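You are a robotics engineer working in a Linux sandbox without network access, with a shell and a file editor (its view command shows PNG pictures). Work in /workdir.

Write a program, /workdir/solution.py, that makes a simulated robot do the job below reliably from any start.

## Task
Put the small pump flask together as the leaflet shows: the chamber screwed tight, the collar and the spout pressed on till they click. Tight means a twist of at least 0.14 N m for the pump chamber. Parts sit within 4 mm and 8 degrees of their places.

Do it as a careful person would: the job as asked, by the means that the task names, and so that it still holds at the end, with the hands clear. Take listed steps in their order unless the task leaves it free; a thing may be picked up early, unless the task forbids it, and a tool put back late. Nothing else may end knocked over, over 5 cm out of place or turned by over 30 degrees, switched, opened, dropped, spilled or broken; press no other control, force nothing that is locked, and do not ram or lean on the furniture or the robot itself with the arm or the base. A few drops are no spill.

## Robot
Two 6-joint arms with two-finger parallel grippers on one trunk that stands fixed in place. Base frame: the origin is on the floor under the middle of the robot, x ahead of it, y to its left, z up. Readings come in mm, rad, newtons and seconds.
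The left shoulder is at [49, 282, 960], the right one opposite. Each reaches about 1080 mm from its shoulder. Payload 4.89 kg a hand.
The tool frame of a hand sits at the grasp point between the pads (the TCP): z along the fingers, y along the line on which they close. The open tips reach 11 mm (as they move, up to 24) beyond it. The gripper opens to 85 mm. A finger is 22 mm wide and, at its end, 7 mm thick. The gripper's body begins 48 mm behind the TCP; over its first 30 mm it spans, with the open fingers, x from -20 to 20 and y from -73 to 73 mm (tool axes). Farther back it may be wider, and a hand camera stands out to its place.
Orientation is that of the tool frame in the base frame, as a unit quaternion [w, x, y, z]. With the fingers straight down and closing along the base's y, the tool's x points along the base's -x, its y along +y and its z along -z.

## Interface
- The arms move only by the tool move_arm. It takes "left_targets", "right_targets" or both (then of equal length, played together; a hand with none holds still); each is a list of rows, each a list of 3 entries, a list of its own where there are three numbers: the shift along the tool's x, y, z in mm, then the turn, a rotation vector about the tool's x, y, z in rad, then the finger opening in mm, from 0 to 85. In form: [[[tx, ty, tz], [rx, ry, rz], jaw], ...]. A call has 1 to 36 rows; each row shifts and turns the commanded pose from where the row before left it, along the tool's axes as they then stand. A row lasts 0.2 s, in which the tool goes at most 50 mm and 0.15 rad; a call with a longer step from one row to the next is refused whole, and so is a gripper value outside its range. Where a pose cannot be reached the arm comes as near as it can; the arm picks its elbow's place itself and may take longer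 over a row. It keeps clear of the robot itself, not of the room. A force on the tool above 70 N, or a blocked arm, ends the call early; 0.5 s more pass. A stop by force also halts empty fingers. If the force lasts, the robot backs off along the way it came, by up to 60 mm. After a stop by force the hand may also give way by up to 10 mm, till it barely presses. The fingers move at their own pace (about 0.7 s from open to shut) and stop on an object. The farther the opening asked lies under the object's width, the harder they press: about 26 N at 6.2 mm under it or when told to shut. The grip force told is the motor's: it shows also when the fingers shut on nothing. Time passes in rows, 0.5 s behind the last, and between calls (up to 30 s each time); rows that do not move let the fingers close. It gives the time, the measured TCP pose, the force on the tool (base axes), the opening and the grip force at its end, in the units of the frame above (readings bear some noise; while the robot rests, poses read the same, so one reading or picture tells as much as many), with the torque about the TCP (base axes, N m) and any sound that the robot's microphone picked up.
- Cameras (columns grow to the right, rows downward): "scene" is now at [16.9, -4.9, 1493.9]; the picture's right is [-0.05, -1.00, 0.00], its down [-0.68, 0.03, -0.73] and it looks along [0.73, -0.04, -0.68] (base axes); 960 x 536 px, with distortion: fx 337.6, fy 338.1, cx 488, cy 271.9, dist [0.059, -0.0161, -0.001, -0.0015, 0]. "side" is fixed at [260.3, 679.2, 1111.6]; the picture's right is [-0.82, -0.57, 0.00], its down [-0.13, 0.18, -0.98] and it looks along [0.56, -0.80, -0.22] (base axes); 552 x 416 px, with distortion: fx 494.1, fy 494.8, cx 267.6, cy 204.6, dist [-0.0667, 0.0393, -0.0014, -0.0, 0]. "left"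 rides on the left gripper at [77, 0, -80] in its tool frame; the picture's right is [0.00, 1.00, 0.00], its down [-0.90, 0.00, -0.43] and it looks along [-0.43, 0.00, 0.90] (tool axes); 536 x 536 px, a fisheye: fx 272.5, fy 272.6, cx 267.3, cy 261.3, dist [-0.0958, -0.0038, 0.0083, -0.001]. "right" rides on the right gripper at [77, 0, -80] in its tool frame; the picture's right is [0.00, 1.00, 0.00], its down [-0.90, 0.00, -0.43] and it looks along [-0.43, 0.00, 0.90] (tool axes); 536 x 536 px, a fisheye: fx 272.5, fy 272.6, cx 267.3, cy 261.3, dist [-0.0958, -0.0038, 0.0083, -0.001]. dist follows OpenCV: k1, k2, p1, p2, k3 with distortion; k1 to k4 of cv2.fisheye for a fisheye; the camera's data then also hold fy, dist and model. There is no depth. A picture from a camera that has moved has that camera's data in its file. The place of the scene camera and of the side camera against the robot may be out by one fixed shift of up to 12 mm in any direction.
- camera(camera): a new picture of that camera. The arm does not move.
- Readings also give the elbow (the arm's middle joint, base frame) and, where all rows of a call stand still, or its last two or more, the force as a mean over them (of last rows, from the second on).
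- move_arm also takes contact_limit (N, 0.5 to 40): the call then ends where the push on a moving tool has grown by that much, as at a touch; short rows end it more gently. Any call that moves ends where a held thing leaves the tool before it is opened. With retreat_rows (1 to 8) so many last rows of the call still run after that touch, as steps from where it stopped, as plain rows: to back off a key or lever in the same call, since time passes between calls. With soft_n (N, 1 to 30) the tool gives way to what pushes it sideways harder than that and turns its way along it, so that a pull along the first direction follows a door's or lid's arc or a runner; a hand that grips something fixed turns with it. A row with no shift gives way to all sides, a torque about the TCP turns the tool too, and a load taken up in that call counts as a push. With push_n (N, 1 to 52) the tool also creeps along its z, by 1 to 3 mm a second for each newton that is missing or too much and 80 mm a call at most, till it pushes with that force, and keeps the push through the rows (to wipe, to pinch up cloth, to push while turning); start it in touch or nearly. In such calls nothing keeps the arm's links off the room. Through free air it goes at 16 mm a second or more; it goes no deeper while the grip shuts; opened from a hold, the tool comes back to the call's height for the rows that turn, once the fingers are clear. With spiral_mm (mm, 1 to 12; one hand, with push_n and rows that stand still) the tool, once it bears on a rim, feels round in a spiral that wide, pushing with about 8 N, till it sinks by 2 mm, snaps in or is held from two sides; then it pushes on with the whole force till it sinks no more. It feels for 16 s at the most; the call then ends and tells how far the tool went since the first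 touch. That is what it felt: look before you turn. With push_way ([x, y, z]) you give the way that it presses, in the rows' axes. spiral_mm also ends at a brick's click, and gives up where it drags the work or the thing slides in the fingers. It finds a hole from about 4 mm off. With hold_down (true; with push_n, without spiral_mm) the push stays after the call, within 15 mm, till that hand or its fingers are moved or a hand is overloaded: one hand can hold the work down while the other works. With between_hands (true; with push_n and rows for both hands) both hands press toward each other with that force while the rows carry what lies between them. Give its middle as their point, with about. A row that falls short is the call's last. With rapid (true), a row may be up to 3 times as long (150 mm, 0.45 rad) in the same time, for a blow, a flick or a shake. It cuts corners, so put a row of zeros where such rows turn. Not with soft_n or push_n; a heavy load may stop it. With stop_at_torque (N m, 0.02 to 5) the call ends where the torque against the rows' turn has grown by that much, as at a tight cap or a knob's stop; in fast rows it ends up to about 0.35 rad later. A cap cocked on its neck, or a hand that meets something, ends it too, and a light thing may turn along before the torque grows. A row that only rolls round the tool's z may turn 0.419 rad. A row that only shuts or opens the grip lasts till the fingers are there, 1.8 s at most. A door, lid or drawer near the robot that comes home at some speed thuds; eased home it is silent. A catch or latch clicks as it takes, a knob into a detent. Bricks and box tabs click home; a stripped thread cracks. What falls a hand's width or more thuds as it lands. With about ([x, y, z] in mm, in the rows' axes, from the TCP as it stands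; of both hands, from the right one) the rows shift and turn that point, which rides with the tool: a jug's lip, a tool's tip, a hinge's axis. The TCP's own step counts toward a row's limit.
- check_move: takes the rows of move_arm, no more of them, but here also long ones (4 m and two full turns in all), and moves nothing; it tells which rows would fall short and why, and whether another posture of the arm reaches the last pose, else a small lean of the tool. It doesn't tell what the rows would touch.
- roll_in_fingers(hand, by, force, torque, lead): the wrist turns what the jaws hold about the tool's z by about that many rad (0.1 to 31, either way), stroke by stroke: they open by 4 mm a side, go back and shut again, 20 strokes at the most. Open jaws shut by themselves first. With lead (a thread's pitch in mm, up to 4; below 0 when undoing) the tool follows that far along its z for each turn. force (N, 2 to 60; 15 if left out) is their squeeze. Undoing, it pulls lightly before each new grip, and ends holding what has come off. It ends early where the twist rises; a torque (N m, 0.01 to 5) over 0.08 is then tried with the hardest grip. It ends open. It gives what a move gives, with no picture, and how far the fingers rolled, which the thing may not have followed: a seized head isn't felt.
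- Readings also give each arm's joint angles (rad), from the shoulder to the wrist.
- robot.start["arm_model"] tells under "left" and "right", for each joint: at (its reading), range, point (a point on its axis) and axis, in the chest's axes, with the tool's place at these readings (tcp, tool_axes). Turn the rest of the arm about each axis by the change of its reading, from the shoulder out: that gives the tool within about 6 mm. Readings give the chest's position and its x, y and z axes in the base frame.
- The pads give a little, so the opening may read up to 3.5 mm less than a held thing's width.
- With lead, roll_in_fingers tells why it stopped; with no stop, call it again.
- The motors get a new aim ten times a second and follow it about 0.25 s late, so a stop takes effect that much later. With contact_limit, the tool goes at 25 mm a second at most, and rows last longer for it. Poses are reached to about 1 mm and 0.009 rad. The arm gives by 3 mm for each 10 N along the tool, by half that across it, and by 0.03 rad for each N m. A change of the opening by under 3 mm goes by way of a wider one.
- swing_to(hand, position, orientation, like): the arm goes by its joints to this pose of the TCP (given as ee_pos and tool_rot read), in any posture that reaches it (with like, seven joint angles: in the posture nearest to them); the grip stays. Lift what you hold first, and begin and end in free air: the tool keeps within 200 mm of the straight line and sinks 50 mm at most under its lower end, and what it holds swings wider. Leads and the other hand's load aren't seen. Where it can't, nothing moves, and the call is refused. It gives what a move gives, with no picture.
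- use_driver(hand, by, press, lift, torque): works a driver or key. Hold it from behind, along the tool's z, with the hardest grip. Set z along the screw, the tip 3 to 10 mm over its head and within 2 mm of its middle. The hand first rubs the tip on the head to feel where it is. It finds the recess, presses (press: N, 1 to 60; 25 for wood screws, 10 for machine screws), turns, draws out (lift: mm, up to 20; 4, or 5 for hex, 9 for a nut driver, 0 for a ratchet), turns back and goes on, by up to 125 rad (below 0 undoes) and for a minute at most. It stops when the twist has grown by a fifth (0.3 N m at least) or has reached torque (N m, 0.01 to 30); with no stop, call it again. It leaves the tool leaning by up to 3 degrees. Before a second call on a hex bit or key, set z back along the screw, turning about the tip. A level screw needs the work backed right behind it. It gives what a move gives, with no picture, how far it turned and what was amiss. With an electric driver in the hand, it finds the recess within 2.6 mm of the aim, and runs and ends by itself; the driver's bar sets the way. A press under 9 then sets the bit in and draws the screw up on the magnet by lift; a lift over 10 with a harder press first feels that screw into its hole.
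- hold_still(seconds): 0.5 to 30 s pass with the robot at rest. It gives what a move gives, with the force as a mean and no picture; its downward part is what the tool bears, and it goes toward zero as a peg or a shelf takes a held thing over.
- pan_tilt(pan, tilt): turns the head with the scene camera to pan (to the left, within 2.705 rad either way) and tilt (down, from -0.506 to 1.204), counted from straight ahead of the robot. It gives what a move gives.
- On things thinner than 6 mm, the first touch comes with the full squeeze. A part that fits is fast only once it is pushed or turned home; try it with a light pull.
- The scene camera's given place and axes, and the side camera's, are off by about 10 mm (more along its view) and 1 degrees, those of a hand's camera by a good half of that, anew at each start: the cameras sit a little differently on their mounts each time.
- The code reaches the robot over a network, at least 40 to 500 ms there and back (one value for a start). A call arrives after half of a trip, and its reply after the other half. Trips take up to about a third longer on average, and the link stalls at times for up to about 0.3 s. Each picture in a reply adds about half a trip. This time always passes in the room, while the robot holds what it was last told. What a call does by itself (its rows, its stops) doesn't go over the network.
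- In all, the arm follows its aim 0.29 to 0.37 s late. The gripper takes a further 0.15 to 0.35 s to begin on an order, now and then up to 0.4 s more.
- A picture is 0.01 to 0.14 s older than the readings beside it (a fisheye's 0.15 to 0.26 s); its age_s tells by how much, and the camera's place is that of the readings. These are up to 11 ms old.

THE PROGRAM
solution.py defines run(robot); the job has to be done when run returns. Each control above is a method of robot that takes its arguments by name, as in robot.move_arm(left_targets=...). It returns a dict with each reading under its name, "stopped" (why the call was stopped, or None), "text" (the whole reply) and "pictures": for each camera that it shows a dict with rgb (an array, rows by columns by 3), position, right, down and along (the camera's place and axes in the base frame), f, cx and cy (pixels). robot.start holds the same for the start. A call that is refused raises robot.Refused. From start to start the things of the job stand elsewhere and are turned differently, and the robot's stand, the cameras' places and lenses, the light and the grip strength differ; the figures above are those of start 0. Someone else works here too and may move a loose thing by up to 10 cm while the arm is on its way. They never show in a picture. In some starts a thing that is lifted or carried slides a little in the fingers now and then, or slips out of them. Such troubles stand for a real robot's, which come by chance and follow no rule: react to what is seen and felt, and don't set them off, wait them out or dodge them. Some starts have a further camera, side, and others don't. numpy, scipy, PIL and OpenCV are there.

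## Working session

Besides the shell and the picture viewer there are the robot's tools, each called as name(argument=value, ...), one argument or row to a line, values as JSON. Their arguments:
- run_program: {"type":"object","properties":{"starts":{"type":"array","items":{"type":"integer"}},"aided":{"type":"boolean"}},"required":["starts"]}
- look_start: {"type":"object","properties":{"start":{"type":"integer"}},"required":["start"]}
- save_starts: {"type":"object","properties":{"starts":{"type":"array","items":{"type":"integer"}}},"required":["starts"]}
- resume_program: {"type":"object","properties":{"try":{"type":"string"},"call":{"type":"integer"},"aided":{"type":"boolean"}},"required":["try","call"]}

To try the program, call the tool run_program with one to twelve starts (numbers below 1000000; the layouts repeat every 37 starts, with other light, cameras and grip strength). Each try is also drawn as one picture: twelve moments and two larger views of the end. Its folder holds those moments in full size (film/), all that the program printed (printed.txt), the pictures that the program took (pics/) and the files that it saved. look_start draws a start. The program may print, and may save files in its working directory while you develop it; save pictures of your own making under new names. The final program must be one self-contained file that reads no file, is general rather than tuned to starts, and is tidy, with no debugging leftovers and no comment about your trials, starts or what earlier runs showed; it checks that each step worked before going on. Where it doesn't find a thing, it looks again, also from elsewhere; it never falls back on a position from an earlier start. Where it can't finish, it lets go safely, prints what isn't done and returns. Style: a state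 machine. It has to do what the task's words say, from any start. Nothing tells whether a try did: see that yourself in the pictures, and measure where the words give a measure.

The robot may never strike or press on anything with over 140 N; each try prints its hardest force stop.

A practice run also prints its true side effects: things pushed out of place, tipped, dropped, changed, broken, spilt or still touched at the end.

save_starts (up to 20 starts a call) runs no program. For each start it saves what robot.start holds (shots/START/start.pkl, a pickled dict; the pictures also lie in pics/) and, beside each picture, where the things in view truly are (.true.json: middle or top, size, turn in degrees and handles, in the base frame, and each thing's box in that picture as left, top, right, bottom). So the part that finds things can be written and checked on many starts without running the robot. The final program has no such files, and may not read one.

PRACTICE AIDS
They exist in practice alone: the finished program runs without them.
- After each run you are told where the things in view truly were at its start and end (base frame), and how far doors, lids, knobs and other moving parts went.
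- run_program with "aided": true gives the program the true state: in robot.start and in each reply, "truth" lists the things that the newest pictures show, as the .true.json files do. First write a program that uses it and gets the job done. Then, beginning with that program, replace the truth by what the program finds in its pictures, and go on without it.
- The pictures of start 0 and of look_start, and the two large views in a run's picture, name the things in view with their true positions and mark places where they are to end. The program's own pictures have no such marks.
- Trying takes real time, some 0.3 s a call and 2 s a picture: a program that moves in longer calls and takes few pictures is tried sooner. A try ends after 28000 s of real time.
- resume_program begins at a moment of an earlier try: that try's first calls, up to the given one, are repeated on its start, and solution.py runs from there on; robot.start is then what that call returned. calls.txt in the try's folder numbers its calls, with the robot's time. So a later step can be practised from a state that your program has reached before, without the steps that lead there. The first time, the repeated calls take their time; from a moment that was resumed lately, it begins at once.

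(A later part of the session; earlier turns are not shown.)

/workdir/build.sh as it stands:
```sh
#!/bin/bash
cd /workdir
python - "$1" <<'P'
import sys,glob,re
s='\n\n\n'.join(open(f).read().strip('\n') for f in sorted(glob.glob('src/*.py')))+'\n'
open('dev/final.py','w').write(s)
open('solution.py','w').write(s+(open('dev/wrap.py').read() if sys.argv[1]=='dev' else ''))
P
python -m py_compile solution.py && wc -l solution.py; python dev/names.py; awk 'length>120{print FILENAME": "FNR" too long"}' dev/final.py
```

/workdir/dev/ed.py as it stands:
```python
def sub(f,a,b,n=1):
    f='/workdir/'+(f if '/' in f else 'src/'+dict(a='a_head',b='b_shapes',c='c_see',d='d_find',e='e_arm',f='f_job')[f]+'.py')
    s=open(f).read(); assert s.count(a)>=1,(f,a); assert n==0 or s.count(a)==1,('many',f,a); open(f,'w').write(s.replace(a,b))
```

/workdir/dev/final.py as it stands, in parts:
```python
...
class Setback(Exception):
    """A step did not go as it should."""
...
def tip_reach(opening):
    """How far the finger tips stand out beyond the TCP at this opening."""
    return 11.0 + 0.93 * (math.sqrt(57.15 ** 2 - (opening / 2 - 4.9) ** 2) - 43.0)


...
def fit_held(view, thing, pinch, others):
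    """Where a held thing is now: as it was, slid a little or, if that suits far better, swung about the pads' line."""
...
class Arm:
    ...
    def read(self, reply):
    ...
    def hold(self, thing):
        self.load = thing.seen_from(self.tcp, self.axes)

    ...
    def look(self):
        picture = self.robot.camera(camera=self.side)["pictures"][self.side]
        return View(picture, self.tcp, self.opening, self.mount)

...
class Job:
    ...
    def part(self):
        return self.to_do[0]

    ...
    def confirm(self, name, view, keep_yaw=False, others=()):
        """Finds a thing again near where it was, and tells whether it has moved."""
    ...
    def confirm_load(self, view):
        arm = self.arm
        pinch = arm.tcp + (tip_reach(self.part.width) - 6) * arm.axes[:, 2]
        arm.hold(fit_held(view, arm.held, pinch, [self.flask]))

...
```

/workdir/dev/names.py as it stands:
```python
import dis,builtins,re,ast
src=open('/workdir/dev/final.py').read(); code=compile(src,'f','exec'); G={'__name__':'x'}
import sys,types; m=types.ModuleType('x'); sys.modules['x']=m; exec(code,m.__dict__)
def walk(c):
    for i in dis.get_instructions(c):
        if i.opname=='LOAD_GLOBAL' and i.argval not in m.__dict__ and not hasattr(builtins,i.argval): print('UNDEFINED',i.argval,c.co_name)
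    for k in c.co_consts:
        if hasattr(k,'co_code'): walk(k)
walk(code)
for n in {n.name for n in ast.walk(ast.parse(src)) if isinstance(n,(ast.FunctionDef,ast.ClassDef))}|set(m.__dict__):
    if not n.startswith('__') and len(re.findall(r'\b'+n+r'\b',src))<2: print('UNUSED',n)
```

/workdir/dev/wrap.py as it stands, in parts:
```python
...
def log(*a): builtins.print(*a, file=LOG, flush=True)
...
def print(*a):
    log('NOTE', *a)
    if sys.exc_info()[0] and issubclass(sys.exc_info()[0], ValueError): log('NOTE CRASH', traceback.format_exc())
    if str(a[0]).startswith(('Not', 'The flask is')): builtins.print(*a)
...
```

```bash
cd /workdir && PYTHONPATH=dev python - <<'P'
from ed import sub
sub('f', '''    def confirm_load(self, view):
        arm = self.arm
        pinch = arm.tcp + (tip_reach(self.part.width) - 6) * arm.axes[:, 2]
        arm.hold(fit_held(view, arm.held, pinch, [self.flask]))
''', '''    def confirm_load_and_flask(self, needs_yaw=False):
        """Sees how the part sits between the fingers, and that the flask below it is where it was."""
        arm, view = self.arm, self.arm.look()
        pinch = arm.tcp + (tip_reach(self.part.width) - 6) * arm.axes[:, 2]
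        arm.hold(fit_held(view, arm.held, pinch, [self.flask]))
        if self.confirm("flask", view, keep_yaw=not needs_yaw):
            self.confirm("flask", view)
            raise Setback("the flask has moved")
''')
sub('f', '''        view = self.arm.look()
        self.confirm_load(view)
        if self.confirm("flask", view):
            raise Setback("the flask has moved")
''', '''        self.confirm_load_and_flask(needs_yaw=self.part.name == "spout")
''')
sub('f', '''        view = arm.look()
        self.confirm_load(view)
        if self.confirm("flask", view, keep_yaw=True):
            raise Setback("the flask has moved")
''', '''        self.confirm_load_and_flask()
''')
P
./build.sh && grep -n "confirm_load" -r src dev/wrap.py dev/falls.py
```

```text
1621 solution.py
src/f_job.py:129:    def confirm_load_and_flask(self, needs_yaw=False):
src/f_job.py:355:        self.confirm_load_and_flask(needs_yaw=self.part.name == "spout")
src/f_job.py:375:        self.confirm_load_and_flask()
```

run_program(
  starts=[188,189,190,191,192,193,194,195,196,197,198,199],
  aided=false,
)

```text
start 188: the program ran to its end; ended at 1241 s after 470 calls; force stops 0; side effects: none; picture: runs/034_start188/film.png
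truly, at the start (base frame, mm): small pump flask middle [815.0, -12.0, 817.0], turned -97.0 degrees; neck gasket middle [764.0, 109.0, 747.0], turned -89.0 degrees; short siphon middle [875.0, 263.0, 827.0], turned -65.0 degrees; air valve middle [749.0, 207.0, 756.0], turned -106.0 degrees; pump spring middle [695.0, -94.0, 757.0], turned -60.0 degrees; pump bellows middle [854.0, -132.0, 760.0], turned -93.0 degrees; red plunger middle [700.0, -227.0, 752.0], turned -92.0 degrees; pump chamber middle [904.0, 154.0, 764.0], turned -76.0 degrees; top collar middle [875.0, -208.0, 751.0], turned -92.0 degrees; flask spout middle [698.0, 5.0, 751.0], turned -153.0 degrees; wooden valve holder middle [749.0, 207.0, 748.0], turned -106.0 degrees; wooden siphon holder middle [875.0, 263.0, 770.0], turned -65.0 degrees
truly, at the end (base frame, mm): small pump flask middle [891.0, -49.0, 817.0], turned -101.0 degrees; neck gasket middle [894.0, -31.0, 891.0], turned -91.0 degrees; short siphon middle [894.0, -31.0, 843.0], turned -100.0 degrees; air valve middle [894.0, -31.0, 916.0], turned -117.0 degrees; pump spring middle [895.0, -30.0, 924.0], turned -61.0 degrees; pump bellows middle [894.0, -31.0, 926.0], turned -133.0 degrees; red plunger middle [894.0, -31.0, 954.0], turned -86.0 degrees; pump chamber middle [894.0, -30.0, 907.0], turned 90.0 degrees; top collar middle [894.0, -30.0, 943.0], turned -82.0 degrees; flask spout middle [832.0, -18.0, 891.0], turned -101.0 degrees; wooden valve holder middle [749.0, 207.0, 748.0], turned -106.0 degrees; new seal middle [780.0, 440.0, 744.0], turned 180.0 degrees; black thumb nut middle [745.0, 530.0, 747.0], turned 180.0 degrees; wooden siphon holder middle [875.0, 263.0, 770.0], turned -65.0 degrees
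gasket: the flask is not where it was
spout: it slipped out of the fingers
spout: it lies farther off
spout: it slipped out of the fingers
The flask is together.

start 189: the program ran to its end; ended at 665 s after 311 calls; force stops 0; side effects: none; picture: runs/034_start189/film.png
truly, at the start (base frame, mm): small pump flask middle [869.0, -2.0, 817.0], turned -88.0 degrees; neck gasket middle [743.0, 55.0, 747.0], turned -75.0 degrees; short siphon middle [840.0, 227.0, 827.0], turned -82.0 degrees; air valve middle [728.0, 245.0, 756.0], turned -100.0 degrees; pump spring middle [743.0, -126.0, 757.0], turned -60.0 degrees; pump bellows middle [811.0, -139.0, 760.0], turned -81.0 degrees; red plunger middle [705.0, -206.0, 752.0], turned -125.0 degrees; pump chamber middle [871.0, 129.0, 764.0], turned -112.0 degrees; top collar middle [920.0, -200.0, 751.0], turned -108.0 degrees; flask spout middle [695.0, -25.0, 751.0], turned -172.0 degrees; wooden valve holder middle [728.0, 245.0, 748.0], turned -100.0 degrees
truly, at the end (base frame, mm): small pump flask middle [868.0, -8.0, 817.0], turned -100.0 degrees; neck gasket middle [871.0, 9.0, 891.0], turned -85.0 degrees; short siphon middle [872.0, 9.0, 843.0], turned -108.0 degrees; air valve middle [872.0, 9.0, 916.0], turned -111.0 degrees; pump spring middle [872.0, 10.0, 924.0], turned -55.0 degrees; pump bellows middle [871.0, 10.0, 926.0], turned -73.0 degrees; red plunger middle [871.0, 10.0, 954.0], turned -116.0 degrees; pump chamber middle [871.0, 10.0, 907.0], turned 80.0 degrees; top collar middle [871.0, 10.0, 943.0], turned -95.0 degrees; flask spout middle [809.0, 21.0, 891.0], turned -102.0 degrees; wooden valve holder middle [728.0, 245.0, 748.0], turned -100.0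 degrees; new seal middle [780.0, 440.0, 744.0], turned 180.0 degrees; black thumb nut middle [745.0, 530.0, 747.0], turned 180.0 degrees; wooden siphon holder middle [840.0, 227.0, 770.0], turned -82.0 degrees; brass ring nut middle [920.0, 380.0, 746.0], turned 180.0 degrees
The flask is together.

start 190: the program ran to its end; ended at 771 s after 341 calls; force stops 0; side effects: none; picture: runs/034_start190/film.png
truly, at the start (base frame, mm): small pump flask middle [813.0, -14.0, 817.0], turned -92.0 degrees; neck gasket middle [706.0, 122.0, 747.0], turned -76.0 degrees; short siphon middle [868.0, 229.0, 827.0], turned -122.0 degrees; air valve middle [708.0, 228.0, 756.0], turned -120.0 degrees; pump spring middle [710.0, -126.0, 757.0], turned -99.0 degrees; pump bellows middle [811.0, -168.0, 760.0], turned -59.0 degrees; red plunger middle [702.0, -211.0, 752.0], turned -79.0 degrees; pump chamber middle [866.0, 120.0, 764.0], turned -100.0 degrees; top collar middle [916.0, -196.0, 751.0], turned -81.0 degrees; flask spout middle [692.0, 34.0, 751.0], turned -174.0 degrees; wooden valve holder middle [708.0, 228.0, 748.0], turned -120.0 degrees; wooden siphon holder middle [868.0, 229.0, 770.0], turned -122.0 degrees
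truly, at the end (base frame, mm): small pump flask middle [812.0, -14.0, 817.0], turned -94.0 degrees; neck gasket middle [813.0, 5.0, 891.0], turned -84.0 degrees; short siphon middle [813.0, 5.0, 843.0], turned -141.0 degrees; air valve middle [813.0, 4.0, 916.0], turned -133.0 degrees; pump spring middle [814.0, 4.0, 924.0], turned -94.0 degrees; pump bellows middle [814.0, 5.0, 926.0], turned -50.0 degrees; red plunger middle [813.0, 4.0, 954.0], turned -65.0 degrees; pump chamber middle [814.0, 5.0, 907.0], turned 114.0 degrees; top collar middle [814.0, 5.0, 943.0], turned -67.0 degrees; flask spout middle [750.0, 9.0, 891.0], turned -94.0 degrees; wooden valve holder middle [708.0, 228.0, 748.0], turned -120.0 degrees; new seal middle [780.0, 440.0, 744.0], turned 180.0 degrees; black thumb nut middle [745.0, 530.0, 747.0], turned 180.0 degrees; wooden siphon holder middle [868.0, 229.0, 770.0], turned -122.0 degrees
plunger: the fingers did not get hold of it
The flask is together.

start 191: the program ran to its end; ended at 722 s after 344 calls; force stops 0; side effects: none; picture: runs/034_start191/film.png
truly, at the start (base frame, mm): small pump flask middle [868.0, 3.0, 817.0], turned -85.0 degrees; neck gasket middle [744.0, 107.0, 747.0], turned -66.0 degrees; short siphon middle [878.0, 261.0, 827.0], turned -105.0 degrees; air valve middle [782.0, 201.0, 756.0], turned -111.0 degrees; pump spring middle [695.0, -157.0, 757.0], turned -80.0 degrees; pump bellows middle [809.0, -141.0, 760.0], turned -83.0 degrees; red plunger middle [736.0, -242.0, 752.0], turned -106.0 degrees; pump chamber middle [873.0, 163.0, 764.0], turned -110.0 degrees; top collar middle [907.0, -133.0, 751.0], turned -86.0 degrees; flask spout middle [717.0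, -44.0, 751.0], turned -141.0 degrees; wooden valve holder middle [782.0, 201.0, 748.0], turned -111.0 degrees
truly, at the end (base frame, mm): small pump flask middle [867.0, 4.0, 817.0], turned -88.0 degrees; neck gasket middle [866.0, 23.0, 891.0], turned -70.0 degrees; short siphon middle [865.0, 23.0, 843.0], turned -123.0 degrees; air valve middle [865.0, 24.0, 916.0], turned -121.0 degrees; pump spring middle [866.0, 23.0, 924.0], turned -72.0 degrees; pump bellows middle [866.0, 22.0, 926.0], turned -73.0 degrees; red plunger middle [866.0, 22.0, 954.0], turned -87.0 degrees; pump chamber middle [866.0, 23.0, 907.0], turned 59.0 degrees; top collar middle [866.0, 23.0, 943.0], turned -75.0 degrees; flask spout middle [802.0, 21.0, 891.0], turned -90.0 degrees; new seal middle [780.0, 440.0, 744.0], turned 180.0 degrees; wooden valve holder middle [782.0, 201.0, 748.0], turned -111.0 degrees; black thumb nut middle [745.0, 530.0, 747.0], turned 180.0 degrees; wooden siphon holder middle [878.0, 261.0, 770.0], turned -105.0 degrees
plunger: the fingers did not get hold of it
The flask is together.

start 192: the program ran to its end; ended at 789 s after 333 calls; force stops 0; side effects: none; picture: runs/034_start192/film.png
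truly, at the start (base frame, mm): small pump flask middle [899.0, -6.0, 817.0], turned -101.0 degrees; neck gasket middle [718.0, 8.0, 747.0], turned -108.0 degrees; short siphon middle [895.0, 232.0, 827.0], turned -102.0 degrees; air valve middle [712.0, 250.0, 756.0], turned -102.0 degrees; pump spring middle [729.0, -109.0, 757.0], turned -97.0 degrees; pump bellows middle [847.0, -149.0, 760.0], turned -73.0 degrees; red plunger middle [769.0, -209.0, 752.0], turned -71.0 degrees; pump chamber middle [899.0, 130.0, 764.0], turned -84.0 degrees; top collar middle [938.0, -197.0, 751.0], turned -85.0 degrees; flask spout middle [782.0, -12.0, 751.0], turned -168.0 degrees; wooden valve holder middle [712.0, 250.0, 748.0], turned -102.0 degrees
truly, at the end (base frame, mm): small pump flask middle [898.0, -2.0, 817.0], turned -107.0 degrees; neck gasket middle [903.0, 16.0, 891.0], turned -106.0 degrees; short siphon middle [903.0, 15.0, 843.0], turned -117.0 degrees; air valve middle [902.0, 15.0, 916.0], turned -113.0 degrees; pump spring middle [903.0, 16.0, 924.0], turned -94.0 degrees; pump bellows middle [903.0, 16.0, 926.0], turned -65.0 degrees; red plunger middle [903.0, 16.0, 954.0], turned -60.0 degrees; pump chamber middle [903.0, 16.0, 907.0], turned 106.0 degrees; top collar middle [903.0, 16.0, 943.0], turned -72.0 degrees; flask spout middle [842.0, 34.0, 891.0], turned -106.0 degrees; wooden valve holder middle [713.0, 250.0, 748.0], turned -102.0 degrees; new seal middle [780.0, 440.0, 744.0], turned 180.0 degrees; black thumb nut middle [745.0, 530.0, 747.0], turned 180.0 degrees; wooden siphon holder middle [895.0, 232.0, 770.0], turned -102.0 degrees
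The flask is together.

start 193: the program ran to its end; ended at 682 s after 330 calls; force stops 0; side effects: none; picture: runs/034_start193/film.png
truly, at the start (base frame, mm): small pump flask middle [860.0, -2.0, 817.0], turned -80.0 degrees; neck gasket middle [707.0, 95.0, 747.0], turned -101.0 degrees; short siphon middle [886.0, 278.0, 827.0], turned -108.0 degrees; air valve middle [736.0, 220.0, 756.0], turned -76.0 degrees; pump spring middle [746.0, -53.0, 757.0], turned -90.0 degrees; pump bellows middle [826.0, -153.0, 760.0], turned -80.0 degrees; red plunger middle [736.0, -214.0, 752.0], turned -119.0 degrees; pump chamber middle [862.0, 141.0, 764.0], turned -116.0 degrees; top collar middle [923.0, -173.0, 751.0], turned -104.0 degrees; flask spout middle [694.0, -65.0, 751.0], turned 172.0 degrees; wooden valve holder middle [736.0, 220.0, 748.0], turned -76.0 degrees; new seal middle [780.0, 440.0, 744.0], turned 180.0 degrees; wooden siphon holder middle [886.0, 278.0, 770.0], turned -108.0 degrees; black thumb nut middle [745.0, 530.0, 747.0], turned 180.0 degrees; brass ring nut middle [920.0, 380.0, 746.0], turned 180.0 degrees; chrome dome middle [775.0, 615.0, 746.0], turned 180.0 degrees
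truly, at the end (base frame, mm): small pump flask middle [863.0, -2.0, 817.0], turned -80.0 degrees; neck gasket middle [859.0, 17.0, 891.0], turned -98.0 degrees; short siphon middle [859.0, 17.0, 843.0], turned -121.0 degrees; air valve middle [859.0, 16.0, 916.0], turned -87.0 degrees; pump spring middle [860.0, 16.0, 924.0], turned -91.0 degrees; pump bellows middle [860.0, 16.0, 926.0], turned -72.0 degrees; red plunger middle [859.0, 17.0, 954.0], turned -108.0 degrees; pump chamber middle [859.0, 17.0, 907.0], turned 73.0 degrees; top collar middle [859.0, 17.0, 943.0], turned -93.0 degrees; flask spout middle [797.0, 4.0, 891.0], turned -77.0 degrees; wooden valve holder middle [736.0, 220.0, 748.0], turned -76.0 degrees; new seal middle [780.0, 440.0, 744.0], turned 180.0 degrees; black thumb nut middle [745.0, 530.0, 747.0], turned 180.0 degrees; wooden siphon holder middle [886.0, 278.0, 770.0], turned -108.0 degrees
chamber: it did not go in
The flask is together.

start 194: the program ran to its end; ended at 739 s after 313 calls; force stops 0; side effects: none; picture: runs/034_start194/film.png
truly, at the start (base frame, mm): small pump flask middle [882.0, -6.0, 817.0], turned -94.0 degrees; neck gasket middle [725.0, 75.0, 747.0], turned -109.0 degrees; short siphon middle [832.0, 247.0, 827.0], turned -74.0 degrees; air valve middle [682.0, 199.0, 756.0], turned -88.0 degrees; pump spring middle [729.0, -106.0, 757.0], turned -107.0 degrees; pump bellows middle [788.0, -128.0, 760.0], turned -99.0 degrees; red plunger middle [749.0, -212.0, 752.0], turned -81.0 degrees; pump chamber middle [818.0, 130.0, 764.0], turned -95.0 degrees; top collar middle [918.0, -193.0, 751.0], turned -122.0 degrees; flask spout middle [717.0, -28.0, 751.0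], turned -153.0 degrees; wooden valve holder middle [682.0, 199.0, 748.0], turned -88.0 degrees; wooden siphon holder middle [832.0, 247.0, 770.0], turned -74.0 degrees; new seal middle [780.0, 440.0, 744.0], turned 180.0 degrees
truly, at the end (base frame, mm): small pump flask middle [883.0, -4.0, 817.0], turned -100.0 degrees; neck gasket middle [886.0, 14.0, 891.0], turned -109.0 degrees; short siphon middle [887.0, 14.0, 843.0], turned -97.0 degrees; air valve middle [886.0, 15.0, 916.0], turned -96.0 degrees; pump spring middle [887.0, 16.0, 924.0], turned -89.0 degrees; pump bellows middle [887.0, 15.0, 926.0], turned -94.0 degrees; red plunger middle [887.0, 15.0, 954.0], turned -70.0 degrees; pump chamber middle [886.0, 15.0, 907.0], turned 74.0 degrees; top collar middle [886.0, 15.0, 943.0], turned -109.0 degrees; flask spout middle [824.0, 26.0, 891.0], turned -102.0 degrees; wooden valve holder middle [682.0, 199.0, 748.0], turned -88.0 degrees; new seal middle [780.0, 440.0, 744.0], turned 180.0 degrees; wooden siphon holder middle [832.0, 247.0, 770.0], turned -74.0 degrees; black thumb nut middle [745.0, 530.0, 747.0], turned 180.0 degrees
The flask is together.

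start 195: the program ran to its end; ended at 1005 s after 424 calls; force stops 0; side effects: none; picture: runs/034_start195/film.png
truly, at the start (base frame, mm): small pump flask middle [843.0, -8.0, 817.0], turned -87.0 degrees; neck gasket middle [723.0, 119.0, 747.0], turned -120.0 degrees; short siphon middle [834.0, 253.0, 827.0], turned -122.0 degrees; air valve middle [740.0, 208.0, 756.0], turned -124.0 degrees; pump spring middle [710.0, -151.0, 757.0], turned -91.0 degrees; pump bellows middle [793.0, -135.0, 760.0], turned -99.0 degrees; red plunger middle [769.0, -234.0, 752.0], turned -119.0 degrees; pump chamber middle [863.0, 129.0, 764.0], turned -106.0 degrees; top collar middle [860.0, -225.0, 751.0], turned -88.0 degrees; flask spout middle [716.0, -16.0, 751.0], turned -153.0 degrees; wooden valve holder middle [740.0, 208.0, 748.0], turned -124.0 degrees; wooden siphon holder middle [834.0, 253.0, 770.0], turned -122.0 degrees
truly, at the end (base frame, mm): small pump flask middle [840.0, -7.0, 817.0], turned -90.0 degrees; neck gasket middle [840.0, 12.0, 891.0], turned -127.0 degrees; short siphon middle [840.0, 12.0, 843.0], turned -141.0 degrees; air valve middle [840.0, 11.0, 916.0], turned -130.0 degrees; pump spring middle [840.0, 12.0, 924.0], turned -74.0 degrees; pump bellows middle [840.0, 12.0, 926.0], turned -91.0 degrees; red plunger middle [840.0, 11.0, 954.0], turned -102.0 degrees; pump chamber middle [840.0, 12.0, 907.0], turned 94.0 degrees; top collar middle [840.0, 12.0, 943.0], turned -112.0 degrees; flask spout middle [776.0, 13.0, 891.0], turned -92.0 degrees; wooden valve holder middle [740.0, 208.0, 748.0], turned -124.0 degrees; new seal middle [780.0, 440.0, 744.0], turned 180.0 degrees; wooden siphon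 holder middle [834.0, 253.0, 770.0], turned -122.0 degrees; black thumb nut middle [745.0, 530.0, 747.0], turned 180.0 degrees
collar: it slipped out of the fingers
collar: it lies farther off
The flask is together.

start 196: the program ran to its end; ended at 661 s after 311 calls; force stops 0; side effects: none; picture: runs/034_start196/film.png
truly, at the start (base frame, mm): small pump flask middle [823.0, -8.0, 817.0], turned -81.0 degrees; neck gasket middle [705.0, 126.0, 747.0], turned -70.0 degrees; short siphon middle [848.0, 259.0, 827.0], turned -67.0 degrees; air valve middle [761.0, 200.0, 756.0], turned -78.0 degrees; pump spring middle [720.0, -64.0, 757.0], turned -71.0 degrees; pump bellows middle [805.0, -142.0, 760.0], turned -74.0 degrees; red plunger middle [705.0, -201.0, 752.0], turned -88.0 degrees; pump chamber middle [848.0, 148.0, 764.0], turned -73.0 degrees; top collar middle [860.0, -223.0, 751.0], turned -102.0 degrees; flask spout middle [692.0, 39.0, 751.0], turned -168.0 degrees; wooden valve holder middle [761.0, 200.0, 748.0], turned -78.0 degrees; wooden siphon holder middle [848.0, 259.0, 770.0], turned -67.0 degrees
truly, at the end (base frame, mm): small pump flask middle [821.0, -14.0, 817.0], turned -100.0 degrees; neck gasket middle [825.0, 3.0, 891.0], turned -80.0 degrees; short siphon middle [825.0, 4.0, 843.0], turned -102.0 degrees; air valve middle [825.0, 4.0, 916.0], turned -88.0 degrees; pump spring middle [826.0, 3.0, 924.0], turned -72.0 degrees; pump bellows middle [825.0, 4.0, 926.0], turned -66.0 degrees; red plunger middle [824.0, 4.0, 954.0], turned -77.0 degrees; pump chamber middle [824.0, 4.0, 907.0], turned 78.0 degrees; top collar middle [824.0, 4.0, 943.0], turned -86.0 degrees; flask spout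 middle [762.0, 15.0, 891.0], turned -100.0 degrees; wooden valve holder middle [761.0, 200.0, 748.0], turned -78.0 degrees; new seal middle [780.0, 440.0, 744.0], turned 180.0 degrees; black thumb nut middle [745.0, 530.0, 747.0], turned -180.0 degrees; wooden siphon holder middle [849.0, 259.0, 770.0], turned -67.0 degrees
The flask is together.

start 197: the program ran to its end; ended at 761 s after 314 calls; force stops 0; side effects: none; picture: runs/034_start197/film.png
truly, at the start (base frame, mm): small pump flask middle [866.0, -1.0, 817.0], turned -103.0 degrees; neck gasket middle [747.0, 70.0, 747.0], turned -68.0 degrees; short siphon middle [878.0, 220.0, 827.0], turned -102.0 degrees; air valve middle [772.0, 240.0, 756.0], turned -89.0 degrees; pump spring middle [755.0, -137.0, 757.0], turned -82.0 degrees; pump bellows middle [822.0, -132.0, 760.0], turned -94.0 degrees; red plunger middle [772.0, -209.0, 752.0], turned -101.0 degrees; pump chamber middle [856.0, 130.0, 764.0], turned -93.0 degrees; top collar middle [938.0, -163.0, 751.0], turned -94.0 degrees; flask spout middle [722.0, -58.0, 751.0], turned 153.0 degrees; wooden valve holder middle [772.0, 240.0, 748.0], turned -89.0 degrees
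truly, at the end (base frame, mm): small pump flask middle [866.0, 0.0, 817.0], turned -101.0 degrees; neck gasket middle [869.0, 19.0, 891.0], turned -70.0 degrees; short siphon middle [869.0, 19.0, 843.0], turned -116.0 degrees; air valve middle [869.0, 18.0, 916.0], turned -102.0 degrees; pump spring middle [869.0, 18.0, 924.0], turned -77.0 degrees; pump bellows middle [870.0, 19.0, 926.0], turned -88.0 degrees; red plunger middle [870.0, 19.0, 954.0], turned -89.0 degrees; pump chamber middle [869.0, 18.0, 907.0], turned 109.0 degrees; top collar middle [869.0, 18.0, 943.0], turned -82.0 degrees; flask spout middle [807.0, 30.0, 891.0], turned -101.0 degrees; wooden valve holder middle [772.0, 240.0, 748.0], turned -89.0 degrees; new seal middle [780.0, 440.0, 744.0], turned 180.0 degrees; black thumb nut middle [745.0, 530.0, 747.0], turned 180.0 degrees; wooden siphon holder middle [878.0, 220.0, 770.0], turned -102.0 degrees
The flask is together.

start 198: the program ran to its end; ended at 998 s after 385 calls; force stops 0; side effects: none; picture: runs/034_start198/film.png
truly, at the start (base frame, mm): small pump flask middle [864.0, -1.0, 817.0], turned -85.0 degrees; neck gasket middle [695.0, 84.0, 747.0], turned -109.0 degrees; short siphon middle [883.0, 260.0, 827.0], turned -108.0 degrees; air valve middle [729.0, 192.0, 756.0], turned -103.0 degrees; pump spring middle [748.0, -92.0, 757.0], turned -73.0 degrees; pump bellows middle [866.0, -135.0, 760.0], turned -78.0 degrees; red plunger middle [767.0, -247.0, 752.0], turned -97.0 degrees; pump chamber middle [885.0, 133.0, 764.0], turned -95.0 degrees; top collar middle [894.0, -229.0, 751.0], turned -94.0 degrees; flask spout middle [748.0, 6.0, 751.0], turned 179.0 degrees; wooden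 valve holder middle [729.0, 192.0, 748.0], turned -103.0 degrees
truly, at the end (base frame, mm): small pump flask middle [860.0, 0.0, 817.0], turned -92.0 degrees; neck gasket middle [860.0, 19.0, 891.0], turned -115.0 degrees; short siphon middle [860.0, 18.0, 843.0], turned -133.0 degrees; air valve middle [860.0, 18.0, 916.0], turned -107.0 degrees; pump spring middle [859.0, 18.0, 924.0], turned -69.0 degrees; pump bellows middle [861.0, 18.0, 926.0], turned -69.0 degrees; red plunger middle [861.0, 18.0, 954.0], turned -83.0 degrees; pump chamber middle [861.0, 18.0, 907.0], turned 104.0 degrees; top collar middle [861.0, 18.0, 943.0], turned -73.0 degrees; flask spout middle [797.0, 20.0, 891.0], turned -92.0 degrees; wooden valve holder middle [729.0, 191.0, 748.0], turned -103.0 degrees; new seal middle [780.0, 440.0, 744.0], turned 180.0 degrees; black thumb nut middle [745.0, 530.0, 747.0], turned 180.0 degrees; wooden siphon holder middle [883.0, 260.0, 770.0], turned -108.0 degrees
spout: it slipped out of the fingers
The flask is together.

start 199: the program ran to its end; ended at 631 s after 313 calls; force stops 0; side effects: none; picture: runs/034_start199/film.png
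truly, at the start (base frame, mm): small pump flask middle [840.0, -10.0, 817.0], turned -103.0 degrees; neck gasket middle [689.0, 137.0, 747.0], turned -92.0 degrees; short siphon middle [876.0, 227.0, 827.0], turned -71.0 degrees; air valve middle [726.0, 213.0, 756.0], turned -69.0 degrees; pump spring middle [686.0, -150.0, 757.0], turned -63.0 degrees; pump bellows middle [816.0, -152.0, 760.0], turned -85.0 degrees; red plunger middle [702.0, -219.0, 752.0], turned -98.0 degrees; pump chamber middle [843.0, 126.0, 764.0], turned -84.0 degrees; top collar middle [857.0, -236.0, 751.0], turned -81.0 degrees; flask spout middle [716.0, 37.0, 751.0], turned -140.0 degrees; wooden valve holder middle [726.0, 213.0, 748.0], turned -69.0 degrees; wooden siphon holder middle [876.0, 227.0, 770.0], turned -71.0 degrees; new seal middle [780.0, 440.0, 744.0], turned 180.0 degrees
truly, at the end (base frame, mm): small pump flask middle [838.0, -5.0, 817.0], turned -109.0 degrees; neck gasket middle [844.0, 12.0, 891.0], turned -115.0 degrees; short siphon middle [844.0, 12.0, 843.0], turned -97.0 degrees; air valve middle [844.0, 12.0, 916.0], turned -79.0 degrees; pump spring middle [843.0, 12.0, 924.0], turned -57.0 degrees; pump bellows middle [844.0, 13.0, 926.0], turned -74.0 degrees; red plunger middle [843.0, 13.0, 954.0], turned -87.0 degrees; pump chamber middle [844.0, 13.0, 907.0], turned 97.0 degrees; top collar middle [844.0, 13.0, 943.0], turned -65.0 degrees; flask spout middle [784.0, 34.0, 891.0], turned -109.0 degrees; wooden valve holder middle [726.0, 214.0, 748.0], turned -69.0 degrees; new seal middle [780.0, 440.0, 744.0], turned 180.0 degrees; black thumb nut middle [745.0, 530.0, 747.0], turned 180.0 degrees; wooden siphon holder middle [876.0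, 227.0, 770.0], turned -71.0 degrees
The flask is together.
```

```bash
cd /workdir && cp -r src src_v34 && ls runs/034_start196 && head -c 1500 runs/034_start196/calls.txt; echo; ls runs/034_start196/pics | head; ls runs/034_start196/pics | wc -l
```

```text
calls.txt
film
film.png
pics
printed.txt
solution.py
1 2.3 s move_arm
2 5.3 s move_arm
3 5.4 s camera
4 8.4 s move_arm
5 8.6 s camera
6 12.4 s move_arm
7 12.5 s camera
8 16.2 s move_arm
9 16.3 s camera
10 20.1 s move_arm
11 22.5 s move_arm
12 22.6 s camera
13 25.6 s move_arm
14 25.8 s camera
15 29.6 s move_arm
16 29.8 s camera
17 33.4 s move_arm
18 33.5 s camera
19 58.9 s check_move
20 61.8 s move_arm
21 61.9 s camera
22 68.8 s move_arm
23 69.0 s camera
24 71.2 s move_arm
25 74.6 s move_arm
26 76.9 s move_arm
27 77.0 s camera
28 79.3 s move_arm
29 81.0 s move_arm
30 81.2 s check_move
31 83.3 s move_arm
32 85.7 s move_arm
33 85.8 s camera
34 87.3 s move_arm
35 90.1 s move_arm
36 91.4 s move_arm
37 91.6 s camera
38 93.5 s move_arm
39 96.6 s move_arm
40 98.3 s move_arm
41 100.8 s move_arm
42 101.0 s camera
43 101.3 s check_move
44 104.3 s move_arm
45 104.4 s camera
46 106.1 s move_arm
47 106.2 s camera
48 108.5 s move_arm
49 111.9 s move_arm
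50 113.6 s move_arm
51 113.7 s camera
52 116.0 s move_arm
53 117.8 s move_arm
54 117.9 s check_move
55 120.0 s move_arm
56 123.0 s move_arm
57 123.1 s camera
58 124.6 s move_arm
59 131.8 s move_arm
60 133.3 s move_arm
61 133.5 s camera
62 135.4 s move_arm
63 138.0 s move_arm
64 139.4 s move_arm
65 141.7 s move_arm
66 143.9 s move_arm
67 146.4 s move_arm
68 146.5 s camera
69 146.9 s check_move
70 149.0 s move_arm
71 149.2 s camera
72 155.9 s move_arm
73 156.0 s camera
74 158.5 s move_arm
75 161.6 s move_arm
76 163.6 s move_arm
77 163.7 s camera
78 166.0 s move_arm
79 167.7 s move_arm
80 167.8 s
000_left.json
000_left.png
000_right.json
000_right.png
000_scene.json
000_scene.png
000_side.json
000_side.png
004_right.json
004_right.png
148
```

```bash
cd /workdir && grep -h "did not get hold" runs/02[5-9]*/log.txt runs/03*/log.txt 2>/dev/null | sort | uniq -c; for f in runs/029_*/log.txt runs/032_*/log.txt; do echo -n "$f "; grep -A6 "== grasp plunger" $f | grep " 3r" | head -1 | sed 's/.* w / w /' | tr '\n' ' '; grep "flask yaw" $f | sed -n '2p;3p' | sed 's/.*flask yaw//; s/cpu.*//' | tr '\n' ' '; echo; done
```

```text
      1 NOTE bellows: the fingers did not get hold of it
      1 NOTE chamber: the fingers did not get hold of it
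      1 NOTE collar: the fingers did not get hold of it
      1 NOTE gasket: the fingers did not get hold of it
      1 NOTE plunger: the fingers did not get hold of it
      1 NOTE spout: the fingers did not get hold of it
      4 NOTE spring: the fingers did not get hold of it
runs/029_start130/log.txt  w 39.4    -84.0   -95.0  
runs/029_start148/log.txt  w 39.0    -101.0   -103.0  
runs/029_start149/log.txt  w 39.5    -99.0   -115.0  
runs/029_start150/log.txt  w 39.7    -82.0   -83.0  
runs/029_start151/log.txt  w 39.8    -97.0   -104.0  
runs/029_start152/log.txt  w 39.3    -90.0   -92.0  
runs/029_start153/log.txt  w 39.4    -93.0   -94.0  
runs/029_start154/log.txt  w 39.7    -85.0   -87.0  
runs/029_start155/log.txt  w 39.7    -101.0   -102.0  
runs/029_start156/log.txt  w 39.4    -80.0   -79.0  
runs/029_start157/log.txt  w 39.2    -94.0   -95.0  
runs/029_start158/log.txt  w 39.8    -87.0   -90.0  
runs/032_start159/log.txt  w 39.9    -81.0   -85.0  
runs/032_start160/log.txt  w 39.5    -101.0   -102.0  
runs/032_start161/log.txt  w 39.2    -85.0   -91.0  
runs/032_start162/log.txt  w 39.6    -103.0   -105.0  
runs/032_start163/log.txt  w 39.1    -89.0   -93.0  
runs/032_start164/log.txt  w 39.6    -83.0   -85.0  
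runs/032_start165/log.txt  w 39.2    -101.0   -115.0  
runs/032_start166/log.txt  w 39.6    -83.0   -85.0  
runs/032_start167/log.txt  w 39.6    -84.0   -98.0  
runs/032_start185/log.txt  w 39.2    -101.0   -105.0  
runs/032_start186/log.txt  w 39.5    -99.0   -106.0  
runs/032_start187/log.txt  w 39.7    -78.0   -81.0  
```

```bash
cd /workdir && python - <<'P'
import glob,re,numpy as np
out=[]
for f in sorted(glob.glob('runs/0[123]*/log.txt')):
    if int(f.split('/')[1][:3])<17: continue
    t=open(f).read()
    m=re.findall(r'== check (siphon|chamber).*?flask yaw (-?[\d.]+)',t,re.S)
    d=dict(m)
    if len(d)==2: out.append((abs(float(d['chamber'])-float(d['siphon'])),f.split('/')[1]))
out.sort(); print(len(out),[int(o[0]) for o in out]); print(out[-6:])
P
awk '/== screw/,/== release/' runs/029_start149/log.txt | tail -22 | cut -c1-170; awk '/== screw/,/== release/' runs/032_start165/log.txt | tail -14 | cut -c1-170;  awk '/== screw/,/== release/' runs/032_start166/log.txt | tail -12 | cut -c1-170
```

```text
77 [0, 0, 0, 0, 1, 1, 1, 1, 1, 1, 1, 1, 1, 1, 1, 2, 2, 2, 2, 2, 2, 2, 2, 2, 2, 2, 2, 3, 3, 3, 3, 3, 3, 4, 4, 4, 4, 4, 4, 5, 6, 6, 6, 6, 6, 7, 7, 7, 8, 8, 9, 9, 9, 10, 10, 11, 11, 11, 11, 12, 12, 13, 14, 14, 16, 16, 22, 23, 26, 27, 27, 36, 43, 51, 222, 246, 248]
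[(36.0, '017_start18'), (43.0, '022_start43'), (51.0, '017_start0'), (222.0, '017_start19'), (246.0, '017_start16'), (248.0, '017_start10')]
     seek flask 0.44 [880.4   9.  740. ] y170 
  #158 [348] l 20r  [877.4, 5.8, 929.2] y33 p20 F [0.1 0.4 0. ] Tz -0.02 w 85.1  
  #159 [349] l 2r  [876.5, 4.8, 931.2] y34 p20 F [ 0.2 -0.1  0.3] Tz 0.01 w 85.1  
  #160 [351] l 3r  [876.3, 5.2, 931.6] y34 p20 F [-1.2  1.1  0.2] Tz -0.02 w 58.0  
  #161 [353] l 3r  [876.5, 5.2, 931.7] y34 p20 F [-3.3  0.8  3.1] Tz 0.03 w 58.0  
  #162 [358] l 24r stop_at [879.4, 14.2, 930.8] y-86 p21 F [ 2.4 -1.3  4.1] Tz 0.04 w 58.0  
  #163 [361] l 3r  [879.9, 13.8, 930.6] y-86 p21 F [0.2 0.1 0.1] Tz -0.04 w 85.2  
  #164 pic 043_chamber_screw
     seek flask 0.47 [881.2   8.2 740. ] y170 
  #165 [366] l 20r  [876.1, 5.9, 928.4] y33 p20 F [-0.4 -0.2 -0.5] Tz 0.04 w 85.2  
  #166 [367] l 2r  [877.1, 4.9, 930.3] y33 p20 F [-1.   0.   0.1] Tz 0.01 w 85.2  
  #167 [369] l 3r  [877.3, 4.9, 930.7] y33 p20 F [-1.5  0.8  0.2] Tz -0.02 w 57.6  
  #168 [370] l 3r  [876.9, 5.1, 930.6] y33 p20 F [-3.7  1.2  5.4] Tz -0.02 w 57.6  
  #169 [374] l 24r stop_at [877.4, 10.2, 930.2] y-28 p21 F [-1.  -0.8  0.4] Tz -0.16 w 57.6 the torque grew by the amount asked; the 
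  #170 [375] l 4r  [877.3, 10.2, 930.1] y-28 p21 F [-0.8 -0.2  7.5] Tz -0.15 w 57.6  
  #171 [376] l 3r  [877.4, 10.4, 930.1] y-29 p21 F [-1.1  0.3 10.7] Tz 0.2 w 57.1  
  #172 [378] l 3r  [877.5, 10.5, 930.1] y-31 p21 F [-1.6  0.5 10.8] Tz 0.22 w 57.1  
  #173 [379] l 3r  [877.6, 10.7, 930.1] y-33 p21 F [-1.4  1.  12.2] Tz 0.21 w 57.1  
  #174 [380] l 3r  [877.9, 10.8, 930.0] y-35 p21 F [ 1.6 -0.3 12.3] Tz 0.26 w 57.1  
  #175 [382] l 3r  [878.1, 11.0, 930.0] y-37 p21 F [-1.   0.5 12.6] Tz 0.27 w 57.1  
  #176 [383] l 2r  [878.0, 11.0, 930.0] y-37 p21 F [ 1.6 -1.2  4.4] Tz 0.2 w 57.1  
== release chamber @176
  #146 [341] l 3r  [838.0, 3.5, 930.0] y32 p20 F [-0.1  0.7  0.1] Tz 0.03 w 57.6  
  #147 [342] l 3r  [838.5, 3.1, 930.1] y32 p20 F [-4.   2.7  8.2] Tz -0.03 w 57.6  
  #148 [346] l 24r stop_at [841.1, 8.6, 929.8] y-24 p21 F [-1.1  1.7  1. ] Tz -0.04 w 57.6 the torque grew by the amount asked; the 
  #149 [347] l 4r  [841.1, 8.7, 929.7] y-24 p21 F [-3.9  1.9  8.1] Tz -0.05 w 57.6  
  #150 [349] l 3r  [841.1, 8.9, 929.7] y-25 p21 F [-1.2  1.1 10.7] Tz 0.18 w 57.6  
  #151 [350] l 3r  [841.2, 9.1, 929.5] y-28 p22 F [ 2.9 -1.8 10.1] Tz 0.05 w 57.6  
  #152 [351] l 3r  [841.3, 9.3, 929.5] y-29 p21 F [ 1.1 -0.1 11.6] Tz 0.2 w 57.6  
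  #153 [353] l 3r  [841.5, 9.5, 929.5] y-31 p21 F [ 0.7  0.4 11.5] Tz 0.2 w 57.6  
  #154 [354] l 3r  [841.7, 9.6, 929.5] y-33 p21 F [-2.7  1.1 12.1] Tz 0.21 w 57.6  
  #155 [356] l 3r  [841.8, 10.0, 929.6] y-35 p21 F [ 0.8  0.6 11.9] Tz 0.25 w 57.6  
  #156 [357] l 3r  [842.0, 10.1, 929.6] y-38 p21 F [-1.5  1.4 14.2] Tz 0.25 w 57.6  
  #157 [358] l 3r  [842.1, 10.3, 929.6] y-39 p21 F [ 1.6  0.7 12.5] Tz 0.23 w 57.6  
  #158 [359] l 2r  [842.2, 10.3, 929.7] y-39 p21 F [-0.8  1.1  4.9] Tz 0.25 w 57.6  
== release chamber @158
  #150 [392] l 3r  [879.4, 17.1, 931.7] y34 p21 F [ 0.2 -1.3  0.2] Tz -0.01 w 58.1  
  #151 [393] l 3r  [879.3, 16.7, 931.5] y34 p21 F [-0.1 -0.4  6.4] Tz 0.01 w 58.1  
  #152 [397] l 24r stop_at [878.6, 22.4, 931.1] y-19 p21 F [ 0.1 -1.1  2.8] Tz -0.21 w 58.1 the torque grew by the amount asked; the 
  #153 [399] l 4r  [878.7, 22.4, 931.1] y-18 p21 F [0.1 0.1 6.8] Tz -0.08 w 58.1  
  #154 [400] l 3r  [878.7, 22.5, 931.0] y-20 p21 F [-1.4  2.4 10.9] Tz 0.23 w 58.1  
  #155 [402] l 3r  [878.8, 22.7, 931.0] y-22 p21 F [-1.   1.1 11.3] Tz 0.26 w 58.1  
  #156 [404] l 3r  [878.9, 22.9, 931.0] y-24 p21 F [-0.7  1.4 13.2] Tz 0.24 w 58.1  
  #157 [406] l 3r  [879.0, 23.5, 931.1] y-26 p21 F [ 2.4  0.  11.8] Tz 0.25 w 58.1  
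  #158 [408] l 3r  [879.1, 23.6, 931.1] y-28 p21 F [-0.5  0.9 12. ] Tz 0.25 w 58.1  
  #159 [409] l 3r  [879.4, 24.0, 931.0] y-29 p21 F [-0.5  0.5 11.7] Tz 0.51 w 58.1  
  #160 [411] l 2r  [879.2, 23.9, 931.0] y-30 p21 F [ 3.2 -0.8  3. ] Tz 0.2 w 58.1  
== release chamber @160
```

```bash
cd /workdir && ls runs/034_start190/pics/*.png | xargs -n1 basename | tr '\n' ' '; echo; ls runs/034_start191/pics/*.png | xargs -n1 basename | tr '\n' ' '; echo;  ls runs/034_start193/pics/*.png | xargs -n1 basename | tr '\n' ' '; cat dev/show.py
```

```text
000_left.png 000_right.png 000_scene.png 000_side.png 003_right.png 006_right.png 009_right.png 011_right.png 015_left.png 018_left.png 020_left.png 023_left.png 027_left.png 030_left.png 035_left.png 043_left.png 048_left.png 054_left.png 058_left.png 060_left.png 065_left.png 073_left.png 078_left.png 085_left.png 089_left.png 091_left.png 096_left.png 103_left.png 108_left.png 114_left.png 122_left.png 130_left.png 139_left.png 147_left.png 155_left.png 163_left.png 171_left.png 188_left.png 193_left.png 195_left.png 199_left.png 206_left.png 210_left.png 216_left.png 220_right.png 222_right.png 227_right.png 233_right.png 237_right.png 243_right.png 246_right.png 249_right.png 253_right.png 259_right.png 263_right.png 269_right.png 272_right.png 276_right.png 284_right.png 286_right.png 288_right.png 291_right.png 294_left.png 296_left.png 298_left.png 300_left.png 305_right.png 308_right.png 312_right.png 319_right.png 323_right.png 328_right.png 331_right.png 334_right.png 339_right.png 345_right.png 349_right.png 356_right.png 361_left.png 364_left.png 368_left.png 375_left.png 379_left.png 385_left.png 
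000_left.png 000_right.png 000_scene.png 000_side.png 003_right.png 006_right.png 008_right.png 011_right.png 015_left.png 017_left.png 020_left.png 022_left.png 026_left.png 029_left.png 034_left.png 041_left.png 046_left.png 054_left.png 058_left.png 060_left.png 065_left.png 072_left.png 078_left.png 084_left.png 087_left.png 090_left.png 094_left.png 101_left.png 106_left.png 111_left.png 120_left.png 128_left.png 137_left.png 145_left.png 153_left.png 161_left.png 169_left.png 187_left.png 192_left.png 194_left.png 199_left.png 205_left.png 209_left.png 217_left.png 221_right.png 224_right.png 228_right.png 234_right.png 239_right.png 244_right.png 247_right.png 250_right.png 254_right.png 260_right.png 264_right.png 270_right.png 273_right.png 277_right.png 285_right.png 287_right.png 289_right.png 292_right.png 295_left.png 297_left.png 299_left.png 301_left.png 306_right.png 309_right.png 313_right.png 320_right.png 324_right.png 329_right.png 332_right.png 335_right.png 340_right.png 346_right.png 350_right.png 357_right.png 362_left.png 365_left.png 369_left.png 376_left.png 380_left.png 386_left.png 
000_left.png 000_right.png 000_scene.png 000_side.png 003_right.png 006_right.png 008_right.png 011_right.png 015_left.png 017_left.png 020_left.png 022_left.png 026_left.png 029_left.png 034_left.png 041_left.png 046_left.png 053_left.png 056_left.png 058_left.png 063_left.png 071_left.png 076_left.png 082_left.png 085_left.png 088_left.png 093_left.png 100_left.png 104_left.png 115_left.png 120_left.png 128_left.png 136_left.png 144_left.png 152_left.png 160_left.png 168_left.png 176_left.png 184_left.png 203_left.png 207_left.png 210_left.png 214_left.png 220_left.png 225_left.png 232_left.png 237_right.png 239_right.png 243_right.png 250_right.png 254_right.png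 259_right.png 262_right.png 265_right.png 269_right.png 275_right.png 279_right.png 285_right.png 288_right.png 291_right.png 295_right.png 302_right.png 306_right.png 311_right.png 314_right.png 318_right.png 322_right.png 328_right.png 332_right.png 339_right.png 344_left.png 347_left.png 352_left.png 358_left.png 362_left.png 370_left.png import sys; sys.path.insert(0,'/workdir/dev')
exec(open('/workdir/dev/lib.py').read())
# show.py out size files...   (crop round the truth of the part in the name)
ims=[]
size=int(sys.argv[2])
for f in sys.argv[3:]:
    p=load(f); v=view_of(f,p['mount']); n=os.path.basename(f).split('_')[1]
    if size>=500:
        im=(255*(v.lens['rgb'][:,:,::-1]/255.)**0.7).astype(np.uint8).copy(); cv2.putText(im, f[-28:-4], (3, 12), 0, 0.4, (0, 255, 255))
    else:
        t=true_thing(v.truth,n); im=draw(v,[],zoom=400/size,size=size,at=v.project(np.array(v.truth[n]['centre'],float)))
    ims.append(im)
k=3 if size<500 else 2
while len(ims)%k: ims.append(ims[0]*0)
cv2.imwrite('/workdir/v/'+sys.argv[1]+'.png',np.vstack([np.hstack(ims[i:i+k]) for i in range(0,len(ims),k)]))
```

```bash
cd /workdir && cat > dev/tile.py <<'P'
import sys,cv2,numpy as np
ims=[]
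for f in sys.argv[2:]:
    im=cv2.imread(f); im=(255*(im/255.)**0.75).astype(np.uint8); im=cv2.resize(im,(400,400),interpolation=cv2.INTER_AREA); cv2.putText(im,f.split('start')[1].replace('/pics',''),(3,12),0,0.4,(0,255,255)); ims.append(im)
k=int(sys.argv[1])
while len(ims)%k: ims.append(ims[0]*0)
cv2.imwrite('/workdir/v/a.png',np.vstack([np.hstack(ims[i:i+k]) for i in range(0,len(ims),k)]))
P
python dev/tile.py 3 runs/034_start190/pics/{272,276,287}_right.png runs/034_start191/pics/{273,277,287}_right.png 2>/dev/null || python dev/tile.py 3 runs/034_start190/pics/{272,276,284}_right.png runs/034_start191/pics/{273,277,285}_right.png
```

```text
(no output)
```

View /workdir/v/a.png

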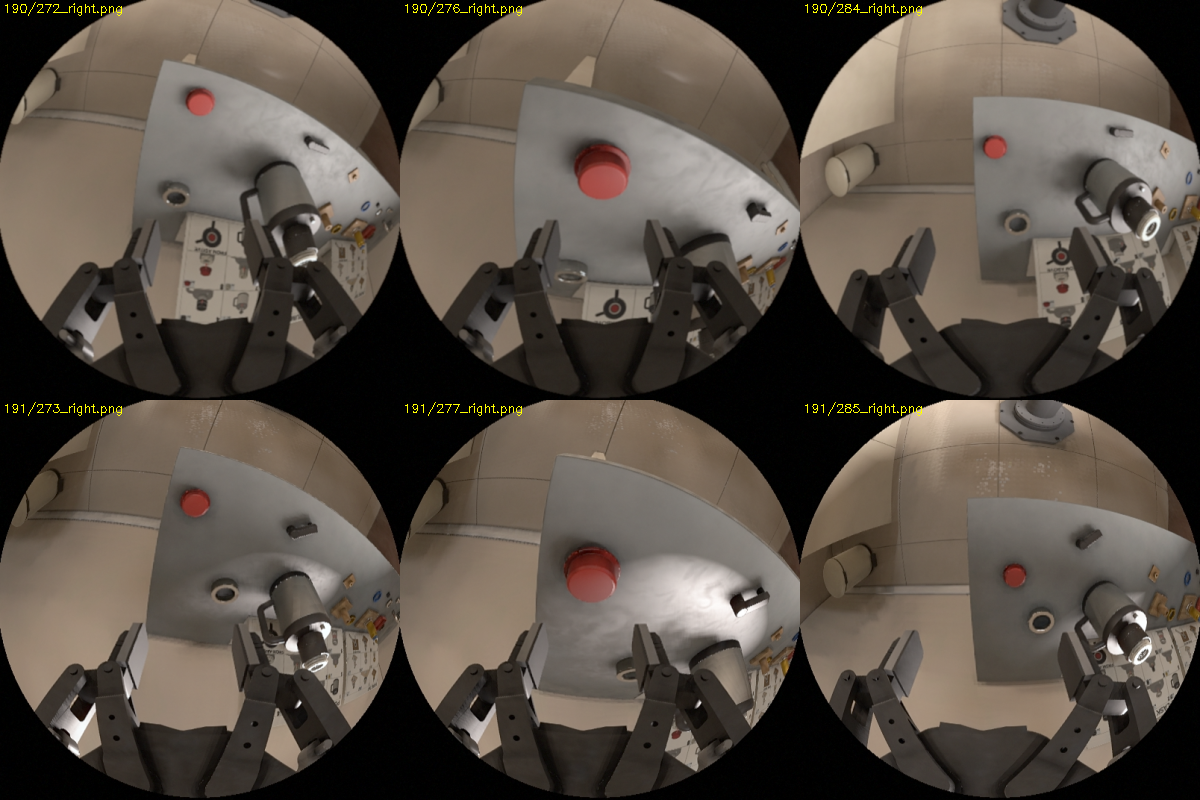

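```bash
cd /workdir && python - <<'P'
import glob,re,numpy as np,collections
out=collections.defaultdict(list)
for f in sorted(glob.glob('runs/0[123]*/log.txt')):
    if int(f.split('/')[1][:3])<18: continue
    t=open(f).read()
    d=dict(re.findall(r'== check (siphon|chamber).*?flask yaw (-?[\d.]+)',t,re.S))
    if len(d)==2:
        s=t[t.rindex('== screw'):]; s=s[:s.index('== release')]
        last=s[s.rindex('stop_at'):].strip().split('\n')
        out[f.split('/')[1][:3]].append('%s:%d/%d/%d'%(f.split('start')[1].split('/')[0],abs(float(d['chamber'])-float(d['siphon'])),len(last)-3,s.count('torque grew')))
for k,v in out.items(): print(k,*v)
P
python dev/tile.py 3 runs/034_start193/pics/{093,100,104,115,120,128}_left.png
```

```text
Traceback (most recent call last):
  File "<stdin>", line 8, in <module>
ValueError: substring not found
```

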